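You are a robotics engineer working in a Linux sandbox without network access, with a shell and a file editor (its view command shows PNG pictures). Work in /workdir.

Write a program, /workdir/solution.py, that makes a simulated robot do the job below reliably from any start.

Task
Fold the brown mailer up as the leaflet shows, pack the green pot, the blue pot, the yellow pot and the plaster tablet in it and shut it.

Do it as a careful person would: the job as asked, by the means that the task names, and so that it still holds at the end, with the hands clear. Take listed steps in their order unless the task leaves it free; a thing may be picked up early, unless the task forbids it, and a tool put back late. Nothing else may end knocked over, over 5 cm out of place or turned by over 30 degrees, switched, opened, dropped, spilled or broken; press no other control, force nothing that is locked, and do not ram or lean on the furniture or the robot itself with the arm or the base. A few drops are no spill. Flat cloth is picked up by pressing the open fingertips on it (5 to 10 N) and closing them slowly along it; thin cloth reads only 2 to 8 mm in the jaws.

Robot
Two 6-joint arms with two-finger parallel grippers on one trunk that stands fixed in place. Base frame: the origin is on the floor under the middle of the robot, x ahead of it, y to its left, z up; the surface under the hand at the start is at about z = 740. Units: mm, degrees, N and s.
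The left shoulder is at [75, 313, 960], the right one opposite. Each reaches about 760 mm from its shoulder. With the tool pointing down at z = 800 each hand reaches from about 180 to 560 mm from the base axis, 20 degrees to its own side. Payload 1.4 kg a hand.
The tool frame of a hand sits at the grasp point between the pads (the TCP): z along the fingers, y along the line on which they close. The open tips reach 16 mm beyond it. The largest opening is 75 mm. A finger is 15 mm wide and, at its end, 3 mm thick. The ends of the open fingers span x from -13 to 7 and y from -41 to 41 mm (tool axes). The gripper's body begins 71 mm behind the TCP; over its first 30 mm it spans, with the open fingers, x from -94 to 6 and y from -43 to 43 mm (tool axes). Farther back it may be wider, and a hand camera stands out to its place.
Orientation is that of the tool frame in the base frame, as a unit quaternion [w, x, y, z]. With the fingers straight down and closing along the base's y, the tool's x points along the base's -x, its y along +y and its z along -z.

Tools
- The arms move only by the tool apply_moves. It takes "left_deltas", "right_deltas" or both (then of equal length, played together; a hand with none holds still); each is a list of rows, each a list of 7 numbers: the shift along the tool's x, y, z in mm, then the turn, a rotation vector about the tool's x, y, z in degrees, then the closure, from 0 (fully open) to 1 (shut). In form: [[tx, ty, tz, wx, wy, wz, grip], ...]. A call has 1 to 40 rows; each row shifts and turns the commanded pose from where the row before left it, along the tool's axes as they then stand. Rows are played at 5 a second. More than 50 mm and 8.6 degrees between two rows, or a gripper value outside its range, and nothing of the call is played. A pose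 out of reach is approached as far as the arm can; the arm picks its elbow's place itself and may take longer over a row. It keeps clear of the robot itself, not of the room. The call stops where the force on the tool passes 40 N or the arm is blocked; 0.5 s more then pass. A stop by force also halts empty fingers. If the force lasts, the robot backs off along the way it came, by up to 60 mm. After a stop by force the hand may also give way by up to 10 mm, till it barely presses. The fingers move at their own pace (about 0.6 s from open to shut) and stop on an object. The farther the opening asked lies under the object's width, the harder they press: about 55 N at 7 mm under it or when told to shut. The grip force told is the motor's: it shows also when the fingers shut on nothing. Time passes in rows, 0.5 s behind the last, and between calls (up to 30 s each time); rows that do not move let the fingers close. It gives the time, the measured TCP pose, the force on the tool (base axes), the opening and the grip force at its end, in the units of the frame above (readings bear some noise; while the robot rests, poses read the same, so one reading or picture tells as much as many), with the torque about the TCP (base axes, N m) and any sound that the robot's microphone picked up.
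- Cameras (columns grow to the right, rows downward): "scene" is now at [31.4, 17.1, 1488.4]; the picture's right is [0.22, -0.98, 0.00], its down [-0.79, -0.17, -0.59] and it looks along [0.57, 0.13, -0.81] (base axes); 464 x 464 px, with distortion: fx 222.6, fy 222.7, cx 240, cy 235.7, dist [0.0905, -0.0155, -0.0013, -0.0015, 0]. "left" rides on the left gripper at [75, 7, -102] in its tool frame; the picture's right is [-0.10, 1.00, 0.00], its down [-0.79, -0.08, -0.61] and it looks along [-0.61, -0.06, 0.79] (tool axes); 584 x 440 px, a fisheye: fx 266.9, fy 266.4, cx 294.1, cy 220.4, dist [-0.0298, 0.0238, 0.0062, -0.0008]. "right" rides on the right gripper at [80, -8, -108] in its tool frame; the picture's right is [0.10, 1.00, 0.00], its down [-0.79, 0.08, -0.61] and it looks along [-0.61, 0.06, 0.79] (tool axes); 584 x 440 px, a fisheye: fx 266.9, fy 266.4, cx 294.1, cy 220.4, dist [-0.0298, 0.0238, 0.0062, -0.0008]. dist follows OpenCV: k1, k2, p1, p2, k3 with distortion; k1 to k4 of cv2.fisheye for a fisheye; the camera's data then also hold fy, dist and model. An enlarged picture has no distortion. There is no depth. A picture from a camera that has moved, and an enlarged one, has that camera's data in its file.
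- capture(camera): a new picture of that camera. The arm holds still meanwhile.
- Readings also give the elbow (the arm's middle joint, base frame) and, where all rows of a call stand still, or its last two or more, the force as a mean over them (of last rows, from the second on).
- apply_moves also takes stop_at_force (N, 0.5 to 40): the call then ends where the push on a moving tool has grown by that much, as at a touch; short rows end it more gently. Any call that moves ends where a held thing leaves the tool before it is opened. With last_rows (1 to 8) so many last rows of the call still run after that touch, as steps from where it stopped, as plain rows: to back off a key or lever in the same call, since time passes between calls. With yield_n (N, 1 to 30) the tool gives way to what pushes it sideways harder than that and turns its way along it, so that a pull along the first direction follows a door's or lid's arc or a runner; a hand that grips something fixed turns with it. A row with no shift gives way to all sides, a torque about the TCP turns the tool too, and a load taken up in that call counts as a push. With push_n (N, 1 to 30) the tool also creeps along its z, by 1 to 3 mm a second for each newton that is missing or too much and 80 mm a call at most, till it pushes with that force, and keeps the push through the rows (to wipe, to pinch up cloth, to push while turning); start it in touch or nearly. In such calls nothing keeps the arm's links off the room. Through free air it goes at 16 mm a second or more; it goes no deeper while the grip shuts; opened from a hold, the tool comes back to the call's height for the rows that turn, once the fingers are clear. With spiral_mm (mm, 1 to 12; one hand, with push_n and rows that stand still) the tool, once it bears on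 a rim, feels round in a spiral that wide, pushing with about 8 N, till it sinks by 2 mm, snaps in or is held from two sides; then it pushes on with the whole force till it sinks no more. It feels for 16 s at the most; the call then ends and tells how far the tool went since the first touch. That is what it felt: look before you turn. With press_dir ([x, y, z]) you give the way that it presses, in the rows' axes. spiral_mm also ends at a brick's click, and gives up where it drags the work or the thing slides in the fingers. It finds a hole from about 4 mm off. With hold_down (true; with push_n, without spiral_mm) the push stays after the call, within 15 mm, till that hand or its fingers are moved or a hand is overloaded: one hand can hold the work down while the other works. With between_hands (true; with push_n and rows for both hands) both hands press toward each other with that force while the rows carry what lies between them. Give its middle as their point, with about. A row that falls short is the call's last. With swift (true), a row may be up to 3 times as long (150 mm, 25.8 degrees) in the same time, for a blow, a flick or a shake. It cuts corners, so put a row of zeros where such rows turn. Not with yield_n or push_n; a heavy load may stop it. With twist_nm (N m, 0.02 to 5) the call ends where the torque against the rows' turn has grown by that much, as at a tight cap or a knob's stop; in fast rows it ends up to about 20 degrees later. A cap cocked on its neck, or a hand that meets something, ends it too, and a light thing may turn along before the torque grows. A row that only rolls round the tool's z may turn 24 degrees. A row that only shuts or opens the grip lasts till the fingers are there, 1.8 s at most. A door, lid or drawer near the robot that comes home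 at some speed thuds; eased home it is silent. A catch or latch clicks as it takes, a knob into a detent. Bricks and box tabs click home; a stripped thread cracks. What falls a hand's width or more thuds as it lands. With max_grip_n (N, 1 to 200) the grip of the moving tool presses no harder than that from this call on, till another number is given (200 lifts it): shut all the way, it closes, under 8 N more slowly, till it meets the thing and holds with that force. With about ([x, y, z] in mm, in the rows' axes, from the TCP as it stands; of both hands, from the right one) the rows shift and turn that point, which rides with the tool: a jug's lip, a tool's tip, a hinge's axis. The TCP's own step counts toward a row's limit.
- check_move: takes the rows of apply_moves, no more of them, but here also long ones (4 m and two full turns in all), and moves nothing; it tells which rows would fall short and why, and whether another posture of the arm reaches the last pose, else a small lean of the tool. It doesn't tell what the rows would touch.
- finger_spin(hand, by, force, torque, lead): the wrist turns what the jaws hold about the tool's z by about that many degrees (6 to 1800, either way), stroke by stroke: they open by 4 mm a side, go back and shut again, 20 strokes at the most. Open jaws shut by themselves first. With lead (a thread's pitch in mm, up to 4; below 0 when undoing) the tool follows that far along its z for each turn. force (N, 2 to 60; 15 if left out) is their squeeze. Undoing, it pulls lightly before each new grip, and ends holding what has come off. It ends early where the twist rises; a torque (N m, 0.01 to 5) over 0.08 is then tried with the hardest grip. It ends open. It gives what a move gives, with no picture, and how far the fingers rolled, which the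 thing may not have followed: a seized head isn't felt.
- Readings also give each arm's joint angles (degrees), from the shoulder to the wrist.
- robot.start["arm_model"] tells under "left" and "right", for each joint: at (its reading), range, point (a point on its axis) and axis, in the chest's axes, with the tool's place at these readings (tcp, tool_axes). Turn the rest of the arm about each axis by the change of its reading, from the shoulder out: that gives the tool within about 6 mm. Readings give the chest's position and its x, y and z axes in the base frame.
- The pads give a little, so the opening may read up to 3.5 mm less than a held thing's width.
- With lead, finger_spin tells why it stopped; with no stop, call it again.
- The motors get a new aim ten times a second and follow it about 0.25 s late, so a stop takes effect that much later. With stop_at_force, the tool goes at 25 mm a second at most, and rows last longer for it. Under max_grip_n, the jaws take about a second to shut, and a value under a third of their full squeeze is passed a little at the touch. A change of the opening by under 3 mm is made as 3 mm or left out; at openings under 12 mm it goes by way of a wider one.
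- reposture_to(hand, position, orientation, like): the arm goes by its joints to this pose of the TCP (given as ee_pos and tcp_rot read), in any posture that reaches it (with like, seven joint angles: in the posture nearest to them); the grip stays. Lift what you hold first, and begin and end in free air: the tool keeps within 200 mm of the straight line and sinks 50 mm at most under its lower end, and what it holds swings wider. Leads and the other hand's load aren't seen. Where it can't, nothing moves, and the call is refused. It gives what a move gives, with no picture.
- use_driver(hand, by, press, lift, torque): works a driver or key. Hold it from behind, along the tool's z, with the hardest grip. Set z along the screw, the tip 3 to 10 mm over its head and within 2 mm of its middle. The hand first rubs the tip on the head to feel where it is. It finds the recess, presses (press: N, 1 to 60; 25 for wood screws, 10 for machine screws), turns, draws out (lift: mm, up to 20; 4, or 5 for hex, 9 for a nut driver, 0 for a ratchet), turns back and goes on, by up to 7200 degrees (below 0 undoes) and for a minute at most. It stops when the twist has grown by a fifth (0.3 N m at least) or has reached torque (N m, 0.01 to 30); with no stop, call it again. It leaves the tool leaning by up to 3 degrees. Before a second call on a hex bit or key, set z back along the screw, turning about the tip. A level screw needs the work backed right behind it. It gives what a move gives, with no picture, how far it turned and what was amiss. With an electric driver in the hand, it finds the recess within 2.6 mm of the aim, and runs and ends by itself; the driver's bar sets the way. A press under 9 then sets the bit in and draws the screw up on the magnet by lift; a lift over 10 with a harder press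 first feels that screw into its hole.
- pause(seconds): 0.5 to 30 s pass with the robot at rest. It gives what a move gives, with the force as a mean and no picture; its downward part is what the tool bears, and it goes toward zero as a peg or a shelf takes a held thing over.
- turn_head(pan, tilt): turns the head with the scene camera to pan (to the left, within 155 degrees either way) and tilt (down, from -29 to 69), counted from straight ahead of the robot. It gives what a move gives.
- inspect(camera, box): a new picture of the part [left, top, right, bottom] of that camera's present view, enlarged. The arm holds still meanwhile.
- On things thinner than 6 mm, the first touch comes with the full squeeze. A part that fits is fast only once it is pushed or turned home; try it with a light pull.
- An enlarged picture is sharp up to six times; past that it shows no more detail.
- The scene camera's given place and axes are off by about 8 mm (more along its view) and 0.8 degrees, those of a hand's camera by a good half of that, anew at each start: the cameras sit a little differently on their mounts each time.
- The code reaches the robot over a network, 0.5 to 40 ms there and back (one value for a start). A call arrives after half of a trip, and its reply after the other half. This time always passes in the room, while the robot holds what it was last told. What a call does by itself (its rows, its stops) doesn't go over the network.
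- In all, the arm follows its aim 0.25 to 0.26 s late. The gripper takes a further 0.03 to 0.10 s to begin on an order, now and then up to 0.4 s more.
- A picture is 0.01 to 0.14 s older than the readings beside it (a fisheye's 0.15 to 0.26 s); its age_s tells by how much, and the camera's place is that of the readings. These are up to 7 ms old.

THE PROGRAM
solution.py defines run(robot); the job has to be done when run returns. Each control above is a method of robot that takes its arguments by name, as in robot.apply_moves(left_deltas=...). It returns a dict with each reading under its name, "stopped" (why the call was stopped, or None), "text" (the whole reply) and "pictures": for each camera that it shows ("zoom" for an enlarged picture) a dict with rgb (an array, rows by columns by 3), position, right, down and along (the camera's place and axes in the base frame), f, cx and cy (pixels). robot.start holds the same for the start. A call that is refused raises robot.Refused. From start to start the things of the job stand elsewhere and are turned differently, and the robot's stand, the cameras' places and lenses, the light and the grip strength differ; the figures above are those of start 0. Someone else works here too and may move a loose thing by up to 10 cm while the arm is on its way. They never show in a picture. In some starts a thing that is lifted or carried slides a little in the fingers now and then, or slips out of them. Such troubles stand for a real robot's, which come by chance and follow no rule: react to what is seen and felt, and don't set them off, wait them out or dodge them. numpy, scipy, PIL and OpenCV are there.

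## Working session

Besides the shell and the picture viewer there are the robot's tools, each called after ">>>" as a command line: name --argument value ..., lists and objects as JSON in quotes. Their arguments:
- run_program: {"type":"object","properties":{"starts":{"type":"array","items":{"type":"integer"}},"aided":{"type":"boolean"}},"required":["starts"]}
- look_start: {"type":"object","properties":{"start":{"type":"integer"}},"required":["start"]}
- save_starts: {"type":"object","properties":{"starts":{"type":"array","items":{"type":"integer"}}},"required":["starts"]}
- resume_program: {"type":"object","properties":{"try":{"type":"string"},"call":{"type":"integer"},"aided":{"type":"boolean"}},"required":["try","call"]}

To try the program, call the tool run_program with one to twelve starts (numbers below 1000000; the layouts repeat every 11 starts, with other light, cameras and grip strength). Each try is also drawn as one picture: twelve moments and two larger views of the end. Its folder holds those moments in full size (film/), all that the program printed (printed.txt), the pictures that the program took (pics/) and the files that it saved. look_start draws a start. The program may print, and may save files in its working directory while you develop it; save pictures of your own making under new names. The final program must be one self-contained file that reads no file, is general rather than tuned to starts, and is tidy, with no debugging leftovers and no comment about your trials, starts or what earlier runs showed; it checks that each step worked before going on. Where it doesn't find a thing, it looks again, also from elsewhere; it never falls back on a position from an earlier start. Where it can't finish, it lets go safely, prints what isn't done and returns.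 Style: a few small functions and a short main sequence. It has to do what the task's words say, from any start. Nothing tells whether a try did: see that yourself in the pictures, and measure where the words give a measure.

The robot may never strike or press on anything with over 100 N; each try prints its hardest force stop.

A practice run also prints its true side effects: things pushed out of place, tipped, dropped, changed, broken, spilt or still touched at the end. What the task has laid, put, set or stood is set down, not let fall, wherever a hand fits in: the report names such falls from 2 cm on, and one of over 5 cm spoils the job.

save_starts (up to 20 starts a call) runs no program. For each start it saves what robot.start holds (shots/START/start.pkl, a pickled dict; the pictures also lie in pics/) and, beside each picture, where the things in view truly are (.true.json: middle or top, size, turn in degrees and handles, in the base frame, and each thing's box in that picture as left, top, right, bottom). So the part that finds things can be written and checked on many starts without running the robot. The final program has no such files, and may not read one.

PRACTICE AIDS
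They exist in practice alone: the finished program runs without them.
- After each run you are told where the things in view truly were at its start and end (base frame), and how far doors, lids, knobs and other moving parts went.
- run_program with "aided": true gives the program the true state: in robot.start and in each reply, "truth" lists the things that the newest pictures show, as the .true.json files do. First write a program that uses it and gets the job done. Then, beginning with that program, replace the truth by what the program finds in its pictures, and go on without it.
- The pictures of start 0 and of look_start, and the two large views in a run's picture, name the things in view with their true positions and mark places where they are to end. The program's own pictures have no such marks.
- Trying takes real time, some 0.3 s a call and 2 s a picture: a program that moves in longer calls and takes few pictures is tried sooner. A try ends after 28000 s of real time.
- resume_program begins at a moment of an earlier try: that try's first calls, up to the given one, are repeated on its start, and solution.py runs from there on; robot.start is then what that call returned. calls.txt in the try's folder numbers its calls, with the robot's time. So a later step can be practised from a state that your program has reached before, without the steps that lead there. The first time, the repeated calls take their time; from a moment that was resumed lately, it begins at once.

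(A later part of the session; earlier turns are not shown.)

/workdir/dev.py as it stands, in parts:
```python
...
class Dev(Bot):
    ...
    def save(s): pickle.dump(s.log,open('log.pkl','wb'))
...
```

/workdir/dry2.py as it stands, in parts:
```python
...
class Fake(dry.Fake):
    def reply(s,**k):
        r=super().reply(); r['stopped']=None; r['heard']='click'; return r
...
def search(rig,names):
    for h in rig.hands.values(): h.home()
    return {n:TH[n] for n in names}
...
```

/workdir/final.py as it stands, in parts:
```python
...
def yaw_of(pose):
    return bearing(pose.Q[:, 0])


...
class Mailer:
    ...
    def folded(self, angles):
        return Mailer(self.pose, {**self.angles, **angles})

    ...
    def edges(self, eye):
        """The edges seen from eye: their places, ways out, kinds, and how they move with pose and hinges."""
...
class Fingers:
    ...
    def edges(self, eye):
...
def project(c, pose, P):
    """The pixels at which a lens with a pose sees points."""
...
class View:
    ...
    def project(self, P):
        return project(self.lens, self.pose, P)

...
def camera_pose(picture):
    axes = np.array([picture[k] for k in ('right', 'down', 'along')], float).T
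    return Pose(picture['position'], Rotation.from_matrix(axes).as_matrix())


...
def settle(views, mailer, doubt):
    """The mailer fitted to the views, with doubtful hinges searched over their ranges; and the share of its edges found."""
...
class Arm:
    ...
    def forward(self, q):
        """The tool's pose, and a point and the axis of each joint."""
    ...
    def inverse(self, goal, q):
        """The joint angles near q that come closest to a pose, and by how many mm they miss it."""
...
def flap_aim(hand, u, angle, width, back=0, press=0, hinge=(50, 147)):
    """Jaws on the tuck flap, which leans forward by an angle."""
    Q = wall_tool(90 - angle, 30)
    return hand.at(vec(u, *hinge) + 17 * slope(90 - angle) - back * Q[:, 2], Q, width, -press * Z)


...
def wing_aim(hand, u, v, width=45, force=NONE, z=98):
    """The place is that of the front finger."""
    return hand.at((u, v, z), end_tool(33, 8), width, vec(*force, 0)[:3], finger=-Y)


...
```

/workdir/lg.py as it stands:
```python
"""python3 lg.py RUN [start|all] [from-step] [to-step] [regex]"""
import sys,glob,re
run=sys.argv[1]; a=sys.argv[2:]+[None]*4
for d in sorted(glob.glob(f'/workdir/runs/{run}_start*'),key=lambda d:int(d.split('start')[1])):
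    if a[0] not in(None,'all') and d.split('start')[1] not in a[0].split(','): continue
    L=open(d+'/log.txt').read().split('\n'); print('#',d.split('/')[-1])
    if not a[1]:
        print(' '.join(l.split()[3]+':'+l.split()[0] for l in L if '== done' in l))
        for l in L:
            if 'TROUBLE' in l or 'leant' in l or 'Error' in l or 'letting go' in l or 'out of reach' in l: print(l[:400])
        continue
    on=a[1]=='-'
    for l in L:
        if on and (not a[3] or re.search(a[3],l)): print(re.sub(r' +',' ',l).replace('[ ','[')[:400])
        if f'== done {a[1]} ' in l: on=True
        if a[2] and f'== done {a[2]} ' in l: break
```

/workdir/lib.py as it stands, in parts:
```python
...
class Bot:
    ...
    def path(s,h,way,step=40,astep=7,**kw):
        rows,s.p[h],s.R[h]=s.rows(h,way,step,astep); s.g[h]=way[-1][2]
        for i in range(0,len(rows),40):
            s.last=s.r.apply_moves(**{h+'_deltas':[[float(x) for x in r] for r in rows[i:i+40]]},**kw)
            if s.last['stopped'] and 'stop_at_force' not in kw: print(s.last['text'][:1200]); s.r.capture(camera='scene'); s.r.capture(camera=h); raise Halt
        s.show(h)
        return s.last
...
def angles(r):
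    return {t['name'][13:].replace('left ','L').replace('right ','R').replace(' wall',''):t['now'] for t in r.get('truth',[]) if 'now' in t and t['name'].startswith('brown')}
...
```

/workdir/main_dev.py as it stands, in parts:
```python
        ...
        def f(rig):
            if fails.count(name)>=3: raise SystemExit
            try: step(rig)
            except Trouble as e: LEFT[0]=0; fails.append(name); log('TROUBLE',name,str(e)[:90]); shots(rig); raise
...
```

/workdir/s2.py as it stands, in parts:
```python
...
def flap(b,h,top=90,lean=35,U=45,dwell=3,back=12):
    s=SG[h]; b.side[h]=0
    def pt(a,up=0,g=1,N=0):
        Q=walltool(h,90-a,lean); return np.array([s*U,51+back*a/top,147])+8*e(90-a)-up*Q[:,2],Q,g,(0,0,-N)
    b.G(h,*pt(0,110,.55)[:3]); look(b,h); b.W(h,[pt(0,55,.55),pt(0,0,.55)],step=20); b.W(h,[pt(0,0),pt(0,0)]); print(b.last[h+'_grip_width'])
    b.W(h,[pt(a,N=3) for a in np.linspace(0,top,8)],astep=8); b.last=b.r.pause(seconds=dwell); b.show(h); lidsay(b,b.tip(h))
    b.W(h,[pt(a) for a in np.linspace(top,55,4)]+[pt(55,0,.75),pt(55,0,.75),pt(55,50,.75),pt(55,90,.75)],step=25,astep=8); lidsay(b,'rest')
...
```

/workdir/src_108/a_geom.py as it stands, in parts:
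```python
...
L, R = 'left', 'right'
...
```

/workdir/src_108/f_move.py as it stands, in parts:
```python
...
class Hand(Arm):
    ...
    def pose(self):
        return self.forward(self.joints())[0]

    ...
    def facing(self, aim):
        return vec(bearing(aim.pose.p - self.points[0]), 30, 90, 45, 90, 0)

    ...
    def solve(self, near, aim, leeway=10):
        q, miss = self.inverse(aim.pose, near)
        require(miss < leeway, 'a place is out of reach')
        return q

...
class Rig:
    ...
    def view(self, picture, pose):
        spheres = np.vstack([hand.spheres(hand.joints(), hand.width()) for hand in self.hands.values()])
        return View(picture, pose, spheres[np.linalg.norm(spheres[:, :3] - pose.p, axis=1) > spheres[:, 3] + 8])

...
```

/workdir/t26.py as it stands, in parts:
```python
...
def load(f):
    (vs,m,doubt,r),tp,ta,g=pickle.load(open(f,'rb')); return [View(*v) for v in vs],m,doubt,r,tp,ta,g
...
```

```bash
cd /workdir && F='s/ (B|F|Lfe|Lbe|Rfe|Rbe|Lout|Rout|Lin|Rin|Ltop|Rtop|Lwing|Rwing)-?[0-9]+(\/-?[0-9]+|\?)?//g'; python3 lg.py 109 116,119 wing shut 'lower_lid|press_lid' | sed -E "$F" | cut -c1-120; cat > t50.py <<'E'
import glob,re,sys
for d in sorted(glob.glob('runs/10[3-9]_start*')+glob.glob('runs/11?_start*')):
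    try: L=open(d+'/log.txt').read().split('\n')
    except: continue
    lid=flap=0; out=[]
    for l in L:
        if ' . ' in l:
            m=re.search(r' lid(-?\d+)',l); lid=int(m[1]) if m else lid
            m=re.search(r' flap(-?\d+)',l); flap=int(m[1]) if m else flap
            if re.search(r'lower_lid \d+ r',l): out.append(f'{lid}/{flap}')
        if 'SHUT?' in l: out.append(l.split()[-1][0])
    if out: print(d[5:],' '.join(out[:22]))
E
python3 t50.py
```

```text
# 109_start116
391@670 look lower_lid r q0.84 [413 2 -96] err [3.5 0.5 -0.4] lid4 flap105/112
392@672 . lower_lid 200 r [35 -1 141] off [2 -1 -11] w38.0 F 10 lid8 flap117
394@672 look lower_lid r q0.82 [413 4 -96] err [2.8 2.1 -0.4] lid7 flap110/117
395@674 . lower_lid 200 r [35 -7 132] off [3 1 -6] w37.8 F 8 lid11
397@674 look lower_lid r q0.83 [412 4 -96] err [2.6 2.1 -0.4] lid9 flap112/117
398@677 . lower_lid 200 r [35 -16 118] off [2 6 2] w37.8 F 6 lid15 flap120
400@677 look lower_lid r q0.84 [412 4 -96] err [2.2 2.3 -0.3] lid12 flap117/120
401@681 . lower_lid 200 r [35 -29 101] off [1 9 5] w35.8 F 5 lid26 flap123
403@681 look lower_lid r q0.87 [412 4 -96] err [2.1 2.1 -0.3] lid23/26 flap122
404@683 . lower_lid 200 r [36 -39 87] off [1 2 0] w35.8 F 7 lid46 flap114
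406@683 look lower_lid r q0.93 [411 3 -96] err [0.8 1.7 -0.6] lid40/46 flap113
408@686 . lower_lid 208 l [92 -29 51] off [-2 1 5] w26.1 F 16 lid55
409@688 . lower_lid 208 r [34 -30 76] off [4 -8 -7] w33.2 F 7 lid60 flap112
409@688 . lower_lid 208 r [34 -30 76] off [4 -8 -7] w33.2 F 7 
410@688 . lower_lid 208 r [34 -29 72] off [5 -11 -11] w33.2 F 6 lid66
411@689 . lower_lid 208 r [34 -27 67] off [5 -13 -13] w33.2 F 7 lid71 flap110
412@690 . lower_lid 208 r [34 -24 62] off [6 -13 -11] w32.7 F 10 lid74 flap114
414@690 look lower_lid r q0.84 [414 2 -97] err [3.1 -0.3 0. ] lid70/74 flap120/114
415@695 . lower_lid 210 l [163 -33 126] off [-1 0 -3] w26.1 F 5 
416@696 . press_lid 221 r [35 -18 67] off [2 5 -2] w50.7 F 3 lid80 flap98
417@699 . press_lid 222 r [35 -20 51] off [4 8 1] w69.6 F 13 lid91 flap88
419@708 . press_lid 224 r [35 -20 155] off [5 1 -3] w69.6 F 3
# 109_start119
408@691 look lower_lid r q0.92 [401 41 -92] err [4. 0.6 0. ] lid3 flap104/111
409@692 . lower_lid 200 r [35 -1 139] off [4 -2 -7] w38.2 F 11 lid8
411@692 look lower_lid r q0.96 [400 42 -92] err [2.7 1.8 -0.1] lid7 flap108/113
412@694 . lower_lid 200 r [35 -6 127] off [4 1 -1] w38.2 F 9 lid11 flap118
414@694 look lower_lid r q0.91 [400 42 -92] err [3. 2. -0.] lid9 flap114/118
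415@696 . lower_lid 200 r [35 -15 113] off [3 5 2] w38.2 F 7 lid16 flap123
417@696 look lower_lid r q0.91 [400 42 -92] err [2.9 1.9 0.1] lid13 flap123
418@698 . lower_lid 200 r [35 -29 101] off [2 10 5] w35.8 F 7 lid26
420@698 look lower_lid r q0.91 [400 42 -92] err [2.5 2. 0.1] lid22/26 flap124
421@700 . lower_lid 200 r [35 -40 88] off [1 13 7] w35.8 F 8 lid36
423@700 look lower_lid r q0.93 [395 41 -92] err [-1. 1.1 -0.1] lid34 flap121
425@703 . lower_lid 208 l [93 -24 49] off [-2 -2 4] w26.1 F 13 
426@705 . lower_lid 208 r [35 -31 75] off [1 4 7] w33.8 F 10 lid44
426@705 . lower_lid 208 r [35 -31 75] off [1 4 7] w33.8 F 10 
427@706 . lower_lid 208 r [35 -33 63] off [0 5 13] w34.4 F 12 lid47
429@708 . lower_lid 208 l [93 -24 49] off [-2 1 4] w26.3 F 15 flap127
430@710 . lower_lid 208 r [35 -34 49] off [0 -2 1] w33.1 F 9 lid71 flap114
430@710 . lower_lid 208 r [35 -34 49] off [0 -2 1] w33.1 F 9 
431@711 . lower_lid 208 r [35 -34 51] off [0 -2 0] w32.9 F 7 
433@711 look lower_lid r q0.89 [403 38 -95] err [0.7 1.2 0.3] lid68/71 flap121/114
434@715 . lower_lid 210 l [164 -38 125] off [-2 -1 -6] w26.1 F 3
435@716 . press_lid 221 r [35 -18 67] off [-2 4 -3] w50.0 F 5 lid81 flap97
436@719 . press_lid 222 r [35 -20 51] off [1 5 1] w70.0 F 16 lid91 flap88
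438@728 . press_lid 224 r [35 -20 155] off [1 -2 -8] w70.0 F 2
103_start73 8/118 11/118 15/118 25/122 41/122 64/112 64/112 69/112 69/112 69/112 69/116
104_start73 9/114 12/114 18/114 27/114 43/106 54/102 62/98 62/104 69/104
105_start73 9/116 12/116 18/116 27/116 44/106 61/106 66/106 72/109 75/113
106_start88 9/112 12/118 19/118 30/118 40/118 57/115 57/115 62/115 66/115 70/115 T
106_start89 9/113 12/113 17/118 26/118 43/118 52/116 65/113 69/113 71/113 71/113 T
106_start90 10/118 10/118 17/118 31/118 31/118 43/118 54/118 54/118 62/116 71/116 71/112 71/112 T
106_start91 8/117 11/117 17/117 28/117 40/117 57/106 57/106 62/106 66/106 70/106 T
106_start92 8/118 10/118 16/118 26/118 44/109 59/111 63/111 69/111 72/111 T
106_start93 7/110 11/118 18/118 27/118 35/118 59/114 59/114 62/114 66/114 69/114 T
106_start94 7/120 10/120 16/120 25/120 40/112 56/112 62/112 66/109 71/109 T
106_start95 11/117 13/117 18/117 29/117 43/117 43/117 54/115 62/115 62/115 68/115 72/115 T
106_start96 7/112 12/118 20/118 24/131 40/126 42/126 42/126 47/126 64/126 71/124 71/121 T
106_start97 7/113 10/118 19/118 29/118 42/118 56/116 56/116 60/116 66/116 70/113 T
106_start98 9/116 11/118 19/118 34/118 45/118 56/116 56/116 62/116 66/116 70/116 70/116 T
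109_start116 8/117 11/117 15/120 26/123 46/114 60/112 60/112 66/112 71/110 74/114 T
109_start119 8/112 11/118 16/123 26/123 36/123 44/123 44/123 47/123 71/114 71/114 71/114 T
109_start120 8/115 11/118 16/122 26/122 33/122 38/129 43/134 46/138 49/138 F F F
```

```bash
cd /workdir && cat > t50.py <<'E'
import glob,re,sys
for d in sorted(glob.glob('runs/10[3-9]_start*')+glob.glob('runs/11?_start*')):
    try: L=open(d+'/log.txt').read().split('\n')
    except: continue
    S=dict(lid=0,flap=0,Lwing=0,Rwing=0); out=[]; err=''
    for l in L:
        if 'look bear_on_wall' in l: err=re.search(r'err \[(.*?)\]',l)[1].split()
        if ' . ' in l:
            for k in S:
                m=re.search(rf' {k}(-?\d+)',l); S[k]=int(m[1]) if m else S[k]
            if re.search(r'bear_on_wall 18[4-9]',l) or re.search(r'lower_lid 20\d l',l):
                a,b=[list(map(int,x.split())) for x in re.findall(r'\[(.*?)\]',l)[:2]]
                out.append(f'L(u{a[0]+b[0]+float(err[1]):.0f} v{a[1]+b[1]+float(err[0]):.0f} z{a[2]+b[2]})')
            if re.search(r'lower_lid \d+ r',l): out.append('{lid}/{Lwing}/{Rwing}'.format(**S))
        if 'SHUT?' in l: out.append(l.split()[-1][0]); break
    if out: print(d[5:].replace('start',''),out[0],' '.join(out[3:22]))
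E
python3 t50.py; grep -n "def end_tool" -A6 src/*.py; grep -n "def wall_tool" -A6 src/*.py;  grep -n "def slope" -A4 src/*.py; grep -n "wing" src/b_card.py | head; grep -n "def work_places" -A14 src/*.py
```

```text
src/h_fold.py:23:def end_tool(lean, spin):
src/h_fold.py-24-    return turn(0, 0, spin) @ turn(0, lean, 0) @ tool(-Z, -X)
src/h_fold.py-25-
src/h_fold.py-26-
src/h_fold.py-27-class Holder:
src/h_fold.py-28-    """A hand that pinches the front wall."""
src/h_fold.py-29-
src/h_fold.py:15:def wall_tool(angle, lean):
src/h_fold.py-16-    return turn(90 - angle, 0, 0) @ turn(0, lean, 0) @ tool(-Z, X)
src/h_fold.py-17-
src/h_fold.py-18-
src/h_fold.py-19-def side_tool(lean, aside):
src/h_fold.py-20-    return turn(0, lean, 0) @ turn(aside, 0, 0) @ tool(-Z, -Y)
src/h_fold.py-21-
src/h_fold.py:5:def slope(angle):
src/h_fold.py-6-    """The way along a panel that rises towards the front at an angle."""
src/h_fold.py-7-    return turn(-angle, 0, 0) @ -Y
src/h_fold.py-8-
src/h_fold.py-9-
27:                ('wing', 'lid', 91.7, [(91.7, 103), (107, 109), (119, 119), (128, 132), (133, 146), (133, 174), (91.7, 189)])):
136:        swing = np.radians(np.cross(axes, P[:, None] - points)) * CHAIN[k, 1:, None]
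137:        motion = np.concatenate([rigid_motion(P, self.pose.p), swing], 1)
src/g_lay.py:160:def work_places(rig):
src/g_lay.py-161-    """Where the flat blank is to lie, where the tray is folded, and where it is packed and shut."""
src/g_lay.py-162-    front, y = rig.table.front, np.interp(rig.table.left, (325, 395, 470), (-45, 25, 40))
src/g_lay.py-163-    far = max(0, front - 282)
src/g_lay.py-164-    return [on_table(400 + far, np.clip(y, 0, 25) + 15 + far / 5, FLAT), *(on_table(max(x, front + gap), y, SQUARE) for x, gap in ((400, 52), (408, 55)))]
src/g_lay.py-165-
src/g_lay.py-166-
src/g_lay.py-167-def between(a, b, t):
src/g_lay.py-168-    """The blank part of the way from one place to another, turning about its middle."""
src/g_lay.py-169-    yaw = yaw_of(a) + wrap(yaw_of(b) - yaw_of(a)) * t
src/g_lay.py-170-    return on_table(*(a(MIDDLE) * (1 - t) + b(MIDDLE) * t - turn(0, 0, yaw) @ MIDDLE)[:2], yaw)
src/g_lay.py-171-
src/g_lay.py-172-
src/g_lay.py-173-def through(*stops):
src/g_lay.py-174-    return [stops[0]] + [between(a, b, t) for a, b in zip(stops, stops[1:]) for t in np.linspace(0, 1, 7)[1:]]Traceback (most recent call last):
  File "/workdir/t50.py", line 13, in <module>
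    out.append(f'L(u{a[0]+b[0]+float(err[1]):.0f} v{a[1]+b[1]+float(err[0]):.0f} z{a[2]+b[2]})')
                                     ~~~^^^
IndexError: string index out of range
```

```bash
cd /workdir && python3 - <<'E'
from PIL import Image
import glob
R='runs/'
fs=[R+'108_start116/pics/433_zoom.png',R+'108_start116/pics/442_zoom.png']
z=sorted(glob.glob(R+'109_start120/pics/*_right.png'))
print([f[-13:-10] for f in z][-32:])
ims=[Image.open(f).crop((0,80,232,312)).resize((696,696),Image.LANCZOS) for f in fs]
W=Image.new('RGB',(1392,696)); W.paste(ims[0],(0,0)); W.paste(ims[1],(696,0)); W.save('m.png')
E
```

```text
['317', '426', '428', '433', '450', '452', '457', '478', '493', '510', '526', '535', '538', '549', '552', '555', '558', '561', '564', '571', '580', '585', '587', '600', '605', '610', '612', '643', '649', '654', '656', '689']
```

View /workdir/m.png

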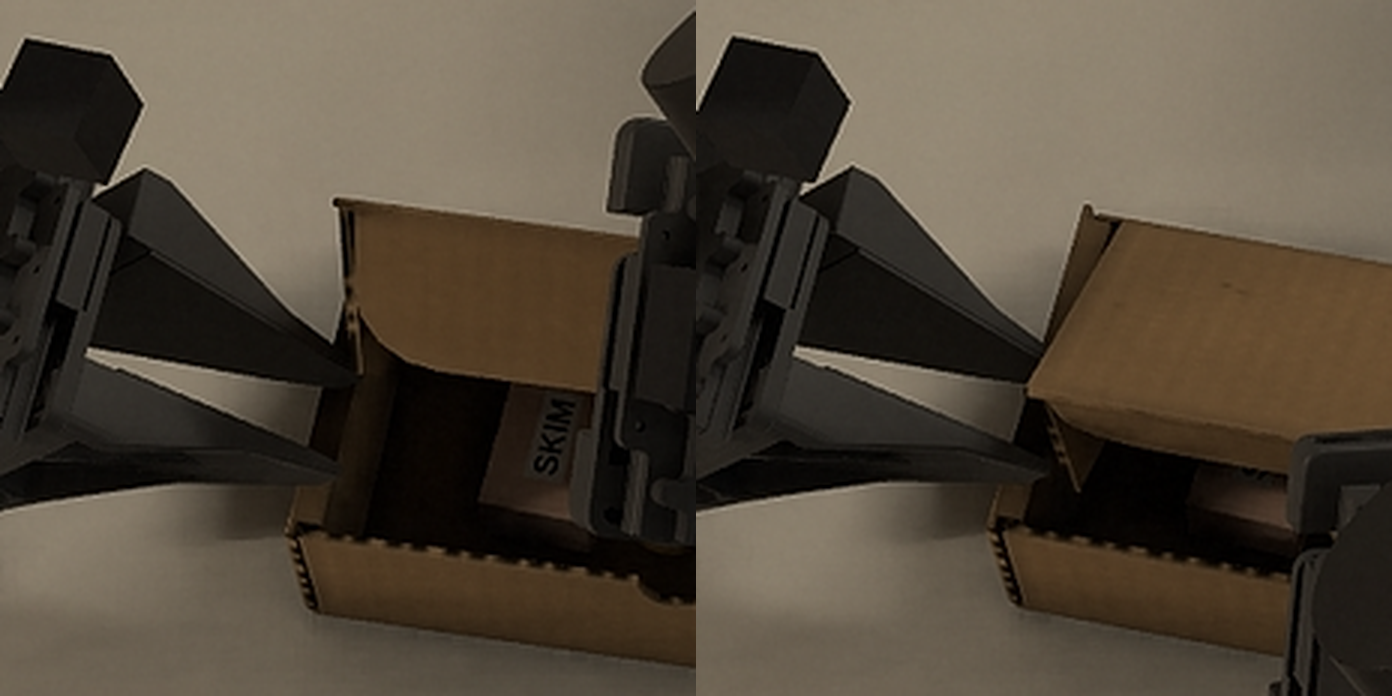

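```bash
cd /workdir && sed -i "s/err=''/err=[0,0]/; s/bear_on_wall 18\[4-9\]/bear_on_wall 18[4-9]/" t50.py && sed -i "s/'runs\/10\[3-9\]_start\*'/'runs\/10[6-9]_start*'/" t50.py && python3 t50.py
```

```text
106_88 L(u95 v-28 z59) 19/101/97 30/101/97 40/101/97 L(u92 v-18 z52) 57/101/97 57/101/97 62/106/97 66/111/97 70/120/97 T
106_89 L(u98 v-24 z60) 17/101/96 26/101/96 43/101/96 52/101/96 65/101/96 69/101/96 L(u97 v-17 z53) 71/101/96 71/101/96 T
106_90 L(u96 v-27 z60) 17/101/98 L(u92 v-29 z57) 31/101/98 31/101/98 43/101/98 L(u94 v-22 z56) 54/101/98 54/101/98 62/109/98 71/123/98 L(u92 v-24 z56) 71/113/98 71/113/98 T
106_91 L(u95 v-27 z60) 17/101/97 28/101/97 40/101/97 L(u90 v-27 z49) 57/109/97 57/109/97 62/114/97 66/121/97 70/129/97 T
106_92 L(u94 v-30 z61) 16/101/96 26/101/96 44/101/96 59/101/96 63/101/96 69/105/96 72/111/96 T
106_93 L(u95 v-25 z59) 18/101/96 27/101/96 35/101/96 L(u87 v-23 z55) 59/108/96 59/108/96 62/112/96 66/118/96 69/124/96 T
106_94 L(u94 v-29 z61) 16/100/97 25/100/97 40/100/97 56/100/97 62/100/97 66/100/97 71/100/97 T
106_95 L(u94 v-27 z61) 18/101/96 29/101/96 L(u89 v-21 z57) 43/103/96 43/103/96 54/108/96 L(u88 v-21 z55) 62/112/96 62/112/96 68/121/96 72/130/96 T
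106_96 L(u94 v-31 z60) 20/100/97 24/100/97 40/100/97 L(u89 v-28 z55) 42/100/97 42/100/97 47/100/97 64/100/97 71/100/97 71/100/97 T
106_97 L(u95 v-26 z60) 19/101/97 29/101/97 42/101/97 L(u94 v-17 z57) 56/101/97 56/101/97 60/105/97 66/111/97 70/123/97 T
106_98 L(u94 v-30 z61) 19/101/95 34/101/95 45/101/95 L(u91 v-30 z55) 56/101/95 56/101/95 62/105/95 66/111/95 L(u91 v-29 z56) 70/112/95 70/112/95 T
109_116 L(u94 v-30 z60) 15/98/97 26/98/97 46/98/97 L(u88 v-29 z56) 60/106/97 60/106/97 66/113/97 71/124/97 74/129/97 T
109_119 L(u93 v-26 z60) 16/100/95 26/100/95 36/100/95 L(u89 v-25 z53) 44/100/95 44/100/95 47/100/95 L(u89 v-22 z53) 71/110/95 71/110/95 71/110/95 T
109_120 L(u92 v-23 z61) 16/97/96 26/97/96 33/100/96 38/100/96 43/100/96 46/102/96 49/102/96 F
```

```bash
cd /workdir && cat runs/108_start120/pics/470_left.json | head -c 900; echo; cat runs/108_start120/pics/471_zoom.json | head -c 600; echo; cat t48.py | head -30; ls *.py | tr '\n' ' '; sed -n 1,99p src/d_arm.py | grep -n "def \|JOINTS"
```

```text
{"position": [492.9, 139.6, 1017.6], "right": [-0.9723, 0.2246, -0.0655], "down": [0.2152, 0.9683, 0.1268], "along": [0.0919, 0.1092, -0.9898], "f": 266.9, "cx": 294.1, "cy": 220.4, "fy": 266.4, "dist": [-0.0298, 0.0238, 0.0062, -0.0008], "model": "fisheye", "age_s": 0.172}
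{"position": [26.0, 0.0, 1480.7], "right": [0.0005, -1.0, 0.0], "down": [-0.8648, -0.0005, -0.5021], "along": [0.5021, 0.0003, -0.8648], "f": 1104.3, "cx": 182.3, "cy": 263.6, "age_s": 0.039}
import sys,glob,json,pickle,re,os; sys.path.insert(0,'/workdir/src'); sys.path.insert(0,'/workdir')
from hook import *
def pic(f):
    c=json.load(open(f[:-3]+'json')); c['rgb']=cv2.imread(f)[...,::-1]; return c
LINES=np.linspace((-92,-45,66),(-92,45,66),30),np.linspace((-60,-63,14),(60,-63,14),30)
SH={'front':89,'back':91.5,'lid':91,'flap':88,'left wing':98,'right wing':96,**{f'{h} {n}':a for h in(L,R) for n,a in(('outer',89.5),('top',85),('inner',95),('front ear',89),('back ear',89))}}
def cases():
    for lg in sorted(glob.glob('runs/09[1-9]_*/log.txt')+glob.glob('runs/10[0-9]_*/log.txt')+glob.glob('runs/11[0-9]_*/log.txt')):
        for l in open(lg):
            if 'look lid_is_shut' in l:
                f=os.path.dirname(lg)+'/look%04d.pkl'%int(l.split('@')[0])
                (vs,m,doubt,r),tp,ta,g=pickle.load(open(f,'rb'))
                yield f,[View(*v) for v in vs],r[0],ta
if __name__=='__main__':
    for f,vs,m,ta in cases():
        v=vs[0]
        print(f[5:16],round(ta.get('lid',-1)),[(round(float((sample(v.brown,v.project(m.pose(P))[None])>.55).mean()),2)) for P in LINES],np.round(m.pose.inv()(v.pose.p)))
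    tiles=[]
    for n in('473','492'):
        v=View(pic(f'runs/107_start100/pics/{n}_right.png')); m=Mailer(on_table(404,43,-97),dict(Mailer(Pose()).angles,**SH))
        m=fit([v],m,np.r_[20,20,20,4,4,4,[.01]*len(HINGES)],(32,26,20,14,9,6,4,3,3))[0]
        im=v.lens['rgb'][...,::-1].copy(); b=np.uint8(np.nan_to_num(v.brown)>.55)*255; im2=np.dstack([b]*3)
        for P in LINES:
            print(n,(sample(v.brown,v.project(m.pose(P))[None])>.55).mean())
            for u in v.project(m.pose(P)):
                for i in(im,im2): cv2.circle(i,tuple(np.int32(u)),0,(0,0,255))
        tiles.append(cv2.resize(np.hstack([im[100:300,170:380],im2[100:300,170:380]]),None,fx=2.5,fy=2.5,interpolation=cv2.INTER_NEAREST))
    cv2.imwrite('m.png',np.vstack(tiles))
build.py clear.py dev.py dry.py dry2.py exp_front.py final.py hook.py kin.py lg.py lib.py main_dev.py main_lid.py main_reopen.py model.py mont.py rect.py s2.py showlog.py sol_107.py sol_108.py solution.py steps.py t1.py t10.py t11.py t12.py t13.py t14.py t15.py t16.py t17.py t18.py t19.py t2.py t20.py t21.py t22.py t23.py t24.py t25.py t26.py t27.py t28.py t29.py t3.py t30.py t31.py t32.py t33.py t34.py t35.py t36.py t37.py t38.py t39.py t4.py t40.py t41.py t42.py t43.py t44.py t45.py t46.py t47.py t48.py t49.py t5.py t50.py t6.py t7.py t8.py t9.py x29.py x30.py x_lift.py 5:JOINTS = [0, 1, 3, 4, 5, 6]
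10:def reading_pose(reply, h):
15:def hand_spheres(pose, width):
27:    def __init__(self, start, h):
29:        self.zero, self.limits, self.points, self.axes = (np.array(model[k], float)[JOINTS] for k in ('at', 'range', 'point', 'axis'))
35:    def forward(self, q):
45:    def inverse(self, goal, q):
57:    def spheres(self, q, width):
65:def calibrate(arms, blank, sightings):
73:    def unpack(x):
78:    def misfit(x):
97:def sighting(camera, at, view, model, info):
```

```bash
cd /workdir && cat > t51.py <<'E'
import sys,glob,json,pickle,re,os; sys.path.insert(0,'/workdir/src'); sys.path.insert(0,'/workdir')
import f_move as F
from j_main import *
np.set_printoptions(precision=1,suppress=True,linewidth=220)
def pic(f):
    c=json.load(open(f[:-3]+'json')); c['rgb']=cv2.imread(f)[...,::-1]; return c
def draw(v,m,crop=None):
    im=np.ascontiguousarray(v.lens['rgb'][...,::-1]); im=cv2.resize(cv2.convertScaleAbs(im,alpha=1.6),None,fx=2,fy=2)
    for u in v.project(m.edges(v.pose.p)[0]): cv2.circle(im,tuple(np.int32(u*2)),1,(0,0,255),-1)
    return im
tiles=[]
for s,z0,l,z in ((120,467,470,471),(119,384,387,388),(120,564,567,568),(119,478,481,482)):
    rig=pickle.load(open(f'runs/109_start{s}/state_wing.pkl','rb'))[0]; P=f'runs/108_start{s}/pics/'
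    if not os.path.exists(P+f'{l}_left.png'): print(sorted(os.listdir(P))[-260:-200]); continue
    hand=rig.hands[L]; p=pic(P+f'{l}_left.png')
    aim=wing_aim(hand,195,72,z=140)
    q=hand.inverse(camera_pose(p)@hand.told_mount.inv(),hand.solve(hand.facing(aim),aim))[0]
    rig.reply['left_joint angles']=list(np.insert(q,2,0))
    a=flap_aim(rig.hands[R],45,0 if z0 in(467,384) else 50,0); rig.reply['right_joint angles']=list(np.insert(rig.hands[R].solve(rig.hands[R].facing(a),a)-rig.hands[R].error,2,0))
    V=lambda f:rig.view(pic(f),camera_pose(pic(f))@rig.head)
    m=rig.mailer.folded({'lid':0,'flap':0 if z0 in(467,384) else 50,'left wing':0 if z0 in(467,384) else 50})
    m,qq=settle([V(P+f'{z0}_zoom.png')],m,{}); m,qq=settle([V(P+f'{z0}_zoom.png')],m,{})
    print(s,'head',m.pose.p,round(yaw_of(m.pose),1),round(qq,2),{k:round(m.angles[k]) for k in('back','lid','flap','left wing')})
    v=rig.view(p,hand.forward(q+hand.error)[0]@hand.mount); vz=V(P+f'{z}_zoom.png')
    m2,qq=settle([v,vz],m,{})
    print('  both',m2.pose.p,round(yaw_of(m2.pose),1),round(qq,2),{k:round(m2.angles[k]) for k in('back','lid','flap','left wing')},'tip',hand.mirror*m2.pose.inv()(hand.forward(q+hand.error)[0](aim.tip)))
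    tiles.append(np.hstack([draw(v,m2)[:400,400:1000],cv2.resize(draw(vz,m2),(400,400)),draw(vz,m2)[150:550,50:550]]))
cv2.imwrite('m.png',np.vstack(tiles))
E
python3 t51.py
```

```text
120 head [405.9 -42.9 739. ] -90.3 0.92 {'back': 91, 'lid': -1, 'flap': -1, 'left wing': 0}
  both [403.3 -40.8 737.8] -90.3 0.67 {'back': 91, 'lid': -1, 'flap': 0, 'left wing': 0} tip [193.2  73.4 138.7]
119 head [419.7  52.4 739.4] -94.8 0.95 {'back': 91, 'lid': 0, 'flap': -1, 'left wing': 0}
  both [419.   54.  738.4] -94.9 0.81 {'back': 91, 'lid': 0, 'flap': 0, 'left wing': 0} tip [193.1  75.8 141.1]
120 head [400.8 -38.5 739.5] -89.6 0.97 {'back': 91, 'lid': 0, 'flap': 45, 'left wing': 44}
  both [394.9 -39.  739.2] -89.6 0.55 {'back': 91, 'lid': 1, 'flap': 44, 'left wing': 44} tip [196.1  77.6 140.5]Traceback (most recent call last):
  File "/workdir/t51.py", line 22, in <module>
    m,qq=settle([V(P+f'{z0}_zoom.png')],m,{}); m,qq=settle([V(P+f'{z0}_zoom.png')],m,{})
                 ~^^^^^^^^^^^^^^^^^^^^
  File "/workdir/t51.py", line 20, in <lambda>
    V=lambda f:rig.view(pic(f),camera_pose(pic(f))@rig.head)
                        ~~~^^^
  File "/workdir/t51.py", line 6, in pic
    c=json.load(open(f[:-3]+'json')); c['rgb']=cv2.imread(f)[...,::-1]; return c
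                ~~~~^^^^^^^^^^^^^^^
FileNotFoundError: [Errno 2] No such file or directory: 'runs/108_start119/pics/478_zoom.json'
```

View /workdir/m.png

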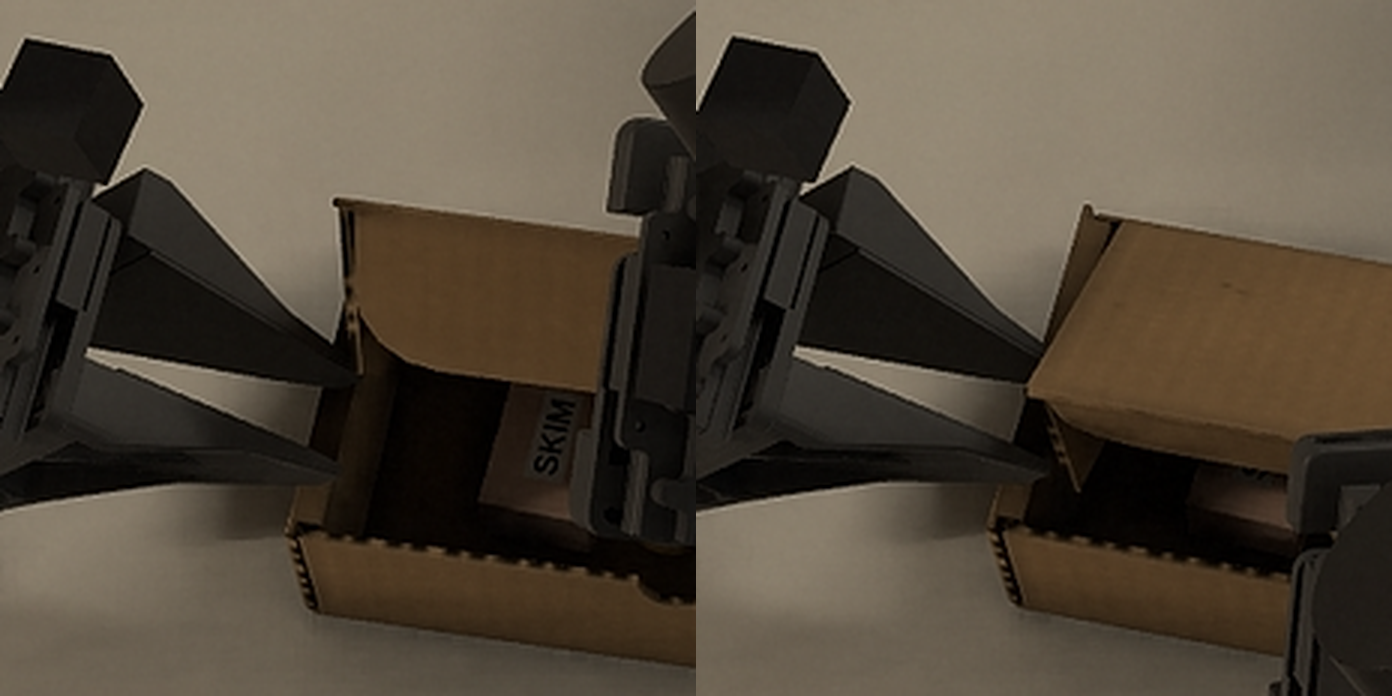

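```bash
cd /workdir && sed -n 413,434p runs/108_start120/calls.txt | tr '\n' ';'; echo; sed -n 331,352p runs/108_start119/calls.txt | tr '\n' ';'; echo; sed -n 446,463p runs/109_start120/calls.txt | tr '\n' ';'; echo; F='s/ (B|F|Lfe|Lbe|Rfe|Rbe|Lout|Rout|Lin|Rin|Ltop|Rtop)-?[0-9]+(\/-?[0-9]+|\?)?//g'; grep -h "pinch_wing 9[78]\|pinch_wing 100" runs/10[69]_start*/log.txt | sed -E 's/ +/ /g; s/\[ /[/g' | awk '{$1="";$2="";$3=""; print}' | paste - - - | cut -c1-200 | sort -k2,2 | head -40; python3 - <<'E'
from PIL import Image
R='runs/'
fs=[R+'108_start120/pics/481_zoom.png',R+'108_start119/pics/398_zoom.png']
ims=[Image.open(f).crop((0,30,232,262)).resize((696,696),Image.LANCZOS).point(lambda v:min(255,v*1.8)) for f in fs]
W=Image.new('RGB',(1392,696)); W.paste(ims[0],(0,0)); W.paste(ims[1],(696,0)); W.save('m.png')
E
```

```text
413 665.2 s apply_moves;414 668.5 s apply_moves;415 668.5 s inspect;416 668.8 s inspect;417 674.8 s apply_moves;418 675.2 s capture;419 675.2 s inspect;420 678.3 s apply_moves;421 679.8 s apply_moves;422 679.9 s inspect;423 686.7 s apply_moves;424 687.0 s capture;425 687.1 s inspect;426 688.8 s apply_moves;427 692.1 s apply_moves;428 693.4 s apply_moves;429 695.4 s apply_moves;430 699.0 s apply_moves;431 702.5 s pause;432 706.0 s apply_moves;433 711.0 s apply_moves;434 711.3 s capture;
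331 578.0 s apply_moves;332 581.1 s apply_moves;333 581.1 s inspect;334 581.4 s inspect;335 587.8 s apply_moves;336 588.1 s capture;337 588.2 s inspect;338 591.1 s apply_moves;339 592.6 s apply_moves;340 592.6 s inspect;341 599.5 s apply_moves;342 599.8 s capture;343 599.8 s inspect;344 601.5 s apply_moves;345 605.0 s apply_moves;346 606.2 s apply_moves;347 608.0 s apply_moves;348 611.5 s apply_moves;349 615.0 s pause;350 618.5 s apply_moves;351 622.9 s apply_moves;352 623.2 s capture;
446 699.8 s inspect;447 705.9 s apply_moves;448 706.2 s capture;449 706.2 s inspect;450 709.1 s apply_moves;451 710.6 s apply_moves;452 710.7 s inspect;453 718.0 s apply_moves;454 718.3 s capture;455 718.3 s inspect;456 720.0 s apply_moves;457 723.3 s apply_moves;458 724.6 s apply_moves;459 727.1 s apply_moves;460 730.9 s apply_moves;461 734.4 s pause;462 738.0 s apply_moves;463 742.3 s apply_moves;
   97 l [121 67 98] off [-1 -1 2] w45.1 F 3	   98 l [76 26 98] off [0 3 2] w45.1 F 13 Lwing143	   100 l [74 27 98] off [-2 5 1] w36.4 F 2 Lwing149
   97 l [121 67 98] off [0 -1 2] w45.2 F 2	   98 l [76 26 98] off [1 2 1] w45.2 F 9 Lwing138	   100 l [74 27 98] off [0 5 1] w36.4 F 4 Lwing146
   97 l [121 67 98] off [0 -2 -6] w45.2 F 6	   98 l [76 26 98] off [0 2 0] w45.2 F 7 Lwing133	   100 l [74 27 98] off [-1 6 0] w36.2 F 6 Lwing142
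   97 l [121 67 98] off [0 0 -2] w45.0 F 6	   98 l [76 26 98] off [1 8 -1] w45.2 F 12 Lwing139	   100 l [74 27 98] off [0 8 -1] w36.4 F 7 Lwing141
   97 l [121 67 98] off [0 1 -6] w45.0 F 10	   98 l [76 26 98] off [1 6 -4] w45.4 F 11 Lwing140	   100 l [74 27 98] off [0 8 -4] w36.4 F 11 Lwing146
   97 l [121 67 98] off [1 -1 -1] w45.0 F 4	   98 l [76 26 98] off [1 3 2] w45.4 F 9 Lwing134	   100 l [74 27 98] off [0 6 1] w36.4 F 5 Lwing143
   97 l [121 67 98] off [1 -1 -4] w45.0 F 10	   98 l [76 26 98] off [-1 5 -1] w45.0 F 10 Lwing142	   100 l [74 27 98] off [-1 6 -1] w36.3 F 5
   97 l [121 67 98] off [1 -1 -4] w45.2 F 8	   98 l [76 26 98] off [2 5 -2] w45.2 F 8 Lwing144	   100 l [74 27 98] off [0 6 -2] w36.3 F 6 Lwing150
   97 l [121 67 98] off [1 -1 -6] w45.1 F 6	   98 l [76 26 98] off [0 3 -3] w45.1 F 9 Lwing138	   100 l [74 27 98] off [-1 5 -2] w36.1 F 6 Lwing143
   97 l [121 67 98] off [1 -4 -3] w45.2 F 10	   98 l [76 26 98] off [2 2 1] w45.2 F 7 Lwing134	   100 l [74 27 98] off [1 4 2] w36.1 F 7 Lwing140
   97 l [121 67 98] off [1 0 -5] w45.0 F 7	   98 l [76 26 98] off [1 3 -4] w45.3 F 4 B90 Lwing137	   100 l [74 27 98] off [1 8 -3] w36.3 F 10 Lwing145
   97 l [121 67 98] off [1 2 0] w45.0 F 2	   98 l [76 26 98] off [0 4 0] w45.4 F 11 lid0 Lwing140	   100 l [74 27 98] off [0 8 -1] w36.4 F 4 Lwing147
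   97 l [121 67 98] off [2 -1 -4] w45.1 F 10	   98 l [76 26 98] off [2 5 -1] w45.1 F 12 Lwing139	   100 l [74 27 98] off [1 6 -1] w36.3 F 8 Lwing145
   97 l [121 67 98] off [2 -3 -2] w45.1 F 9	   98 l [76 26 98] off [2 2 1] w45.2 F 3 Lwing129	   100 l [74 27 98] off [1 6 2] w36.3 F 11 Lwing137
   97 r [121 67 98] off [-1 0 0] w45.2 F 3	   98 r [76 26 98] off [-1 4 1] w45.4 F 8 Rwing138	   100 r [74 27 98] off [-3 7 1] w36.4 F 5 Rwing147
   97 r [121 67 98] off [-2 -2 -2] w45.1 F 8	   98 r [76 26 98] off [-1 6 0] w45.5 F 3 flap-2 Rwing148	   100 r [74 27 98] off [-2 5 -1] w36.4 F 5
   97 r [121 67 98] off [-3 -3 -4] w45.2 F 8	   98 r [76 26 98] off [-1 5 2] w45.2 F 9 B90 Rwing145	   100 r [74 27 98] off [-4 6 2] w36.3 F 5 Rwing148
   97 r [121 67 98] off [0 -1 0] w44.8 F 2	   98 r [76 26 98] off [-1 2 2] w45.2 F 11 Rwing138	   100 r [74 27 98] off [-1 6 1] w36.1 F 5 Rwing146
   97 r [121 67 98] off [0 -4 -6] w45.0 F 3	   98 r [76 26 98] off [-3 3 -3] w45.0 F 10 B90 Rwing148	   100 r [74 27 98] off [-4 5 -2] w36.0 F 3 Rwing154
   97 r [121 67 98] off [0 0 -2] w45.0 F 2	   98 r [76 26 98] off [2 4 -2] w45.0 F 10 Rwing142	   100 r [74 27 98] off [1 7 -2] w36.0 F 5 Rwing147
   97 r [121 67 98] off [0 0 -4] w45.4 F 7	   98 r [76 26 98] off [0 3 1] w45.4 F 5 Rwing140	   100 r [74 27 98] off [-1 5 0] w36.4 F 6 Rwing147
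   97 r [121 67 98] off [0 1 -2] w44.6 F 3	   98 r [76 26 98] off [3 5 -1] w45.0 F 8 Rwing138	   100 r [74 27 98] off [1 7 -2] w36.0 F 6 Rwing146
   97 r [121 67 98] off [1 -1 -5] w45.0 F 4	   98 r [76 26 98] off [2 3 -2] w45.4 F 5 Rwing137	   100 r [74 27 98] off [1 6 -2] w36.4 F 6 Rwing142
   97 r [121 67 98] off [1 -1 -5] w45.2 F 8	   98 r [76 26 98] off [2 7 -2] w45.4 F 11 Rwing141	   100 r [74 27 98] off [0 7 -3] w36.4 F 5 Rwing143
   97 r [121 67 98] off [1 1 0] w45.3 F 3	   98 r [76 26 98] off [0 4 1] w45.3 F 9 Rwing143	   100 r [74 27 98] off [-2 6 0] w36.6 F 4 Rwing149
   97 r [121 67 98] off [2 -2 -5] w45.2 F 4	   98 r [76 26 98] off [1 4 0] w45.4 F 11 Rwing138	   100 r [74 27 98] off [1 7 1] w36.4 F 5 Rwing144
   97 r [121 67 98] off [2 0 -3] w45.1 F 2	   98 r [76 26 98] off [-1 6 1] w45.4 F 7 Rwing139	   100 r [74 27 98] off [-1 7 0] w36.5 F 5 Rwing143
   97 r [121 67 98] off [2 1 0] w45.0 F 3	   98 r [76 26 98] off [-1 3 2] w45.2 F 8 Rwing140	   100 r [74 27 98] off [-2 7 1] w36.2 F 10 Rwing148
```

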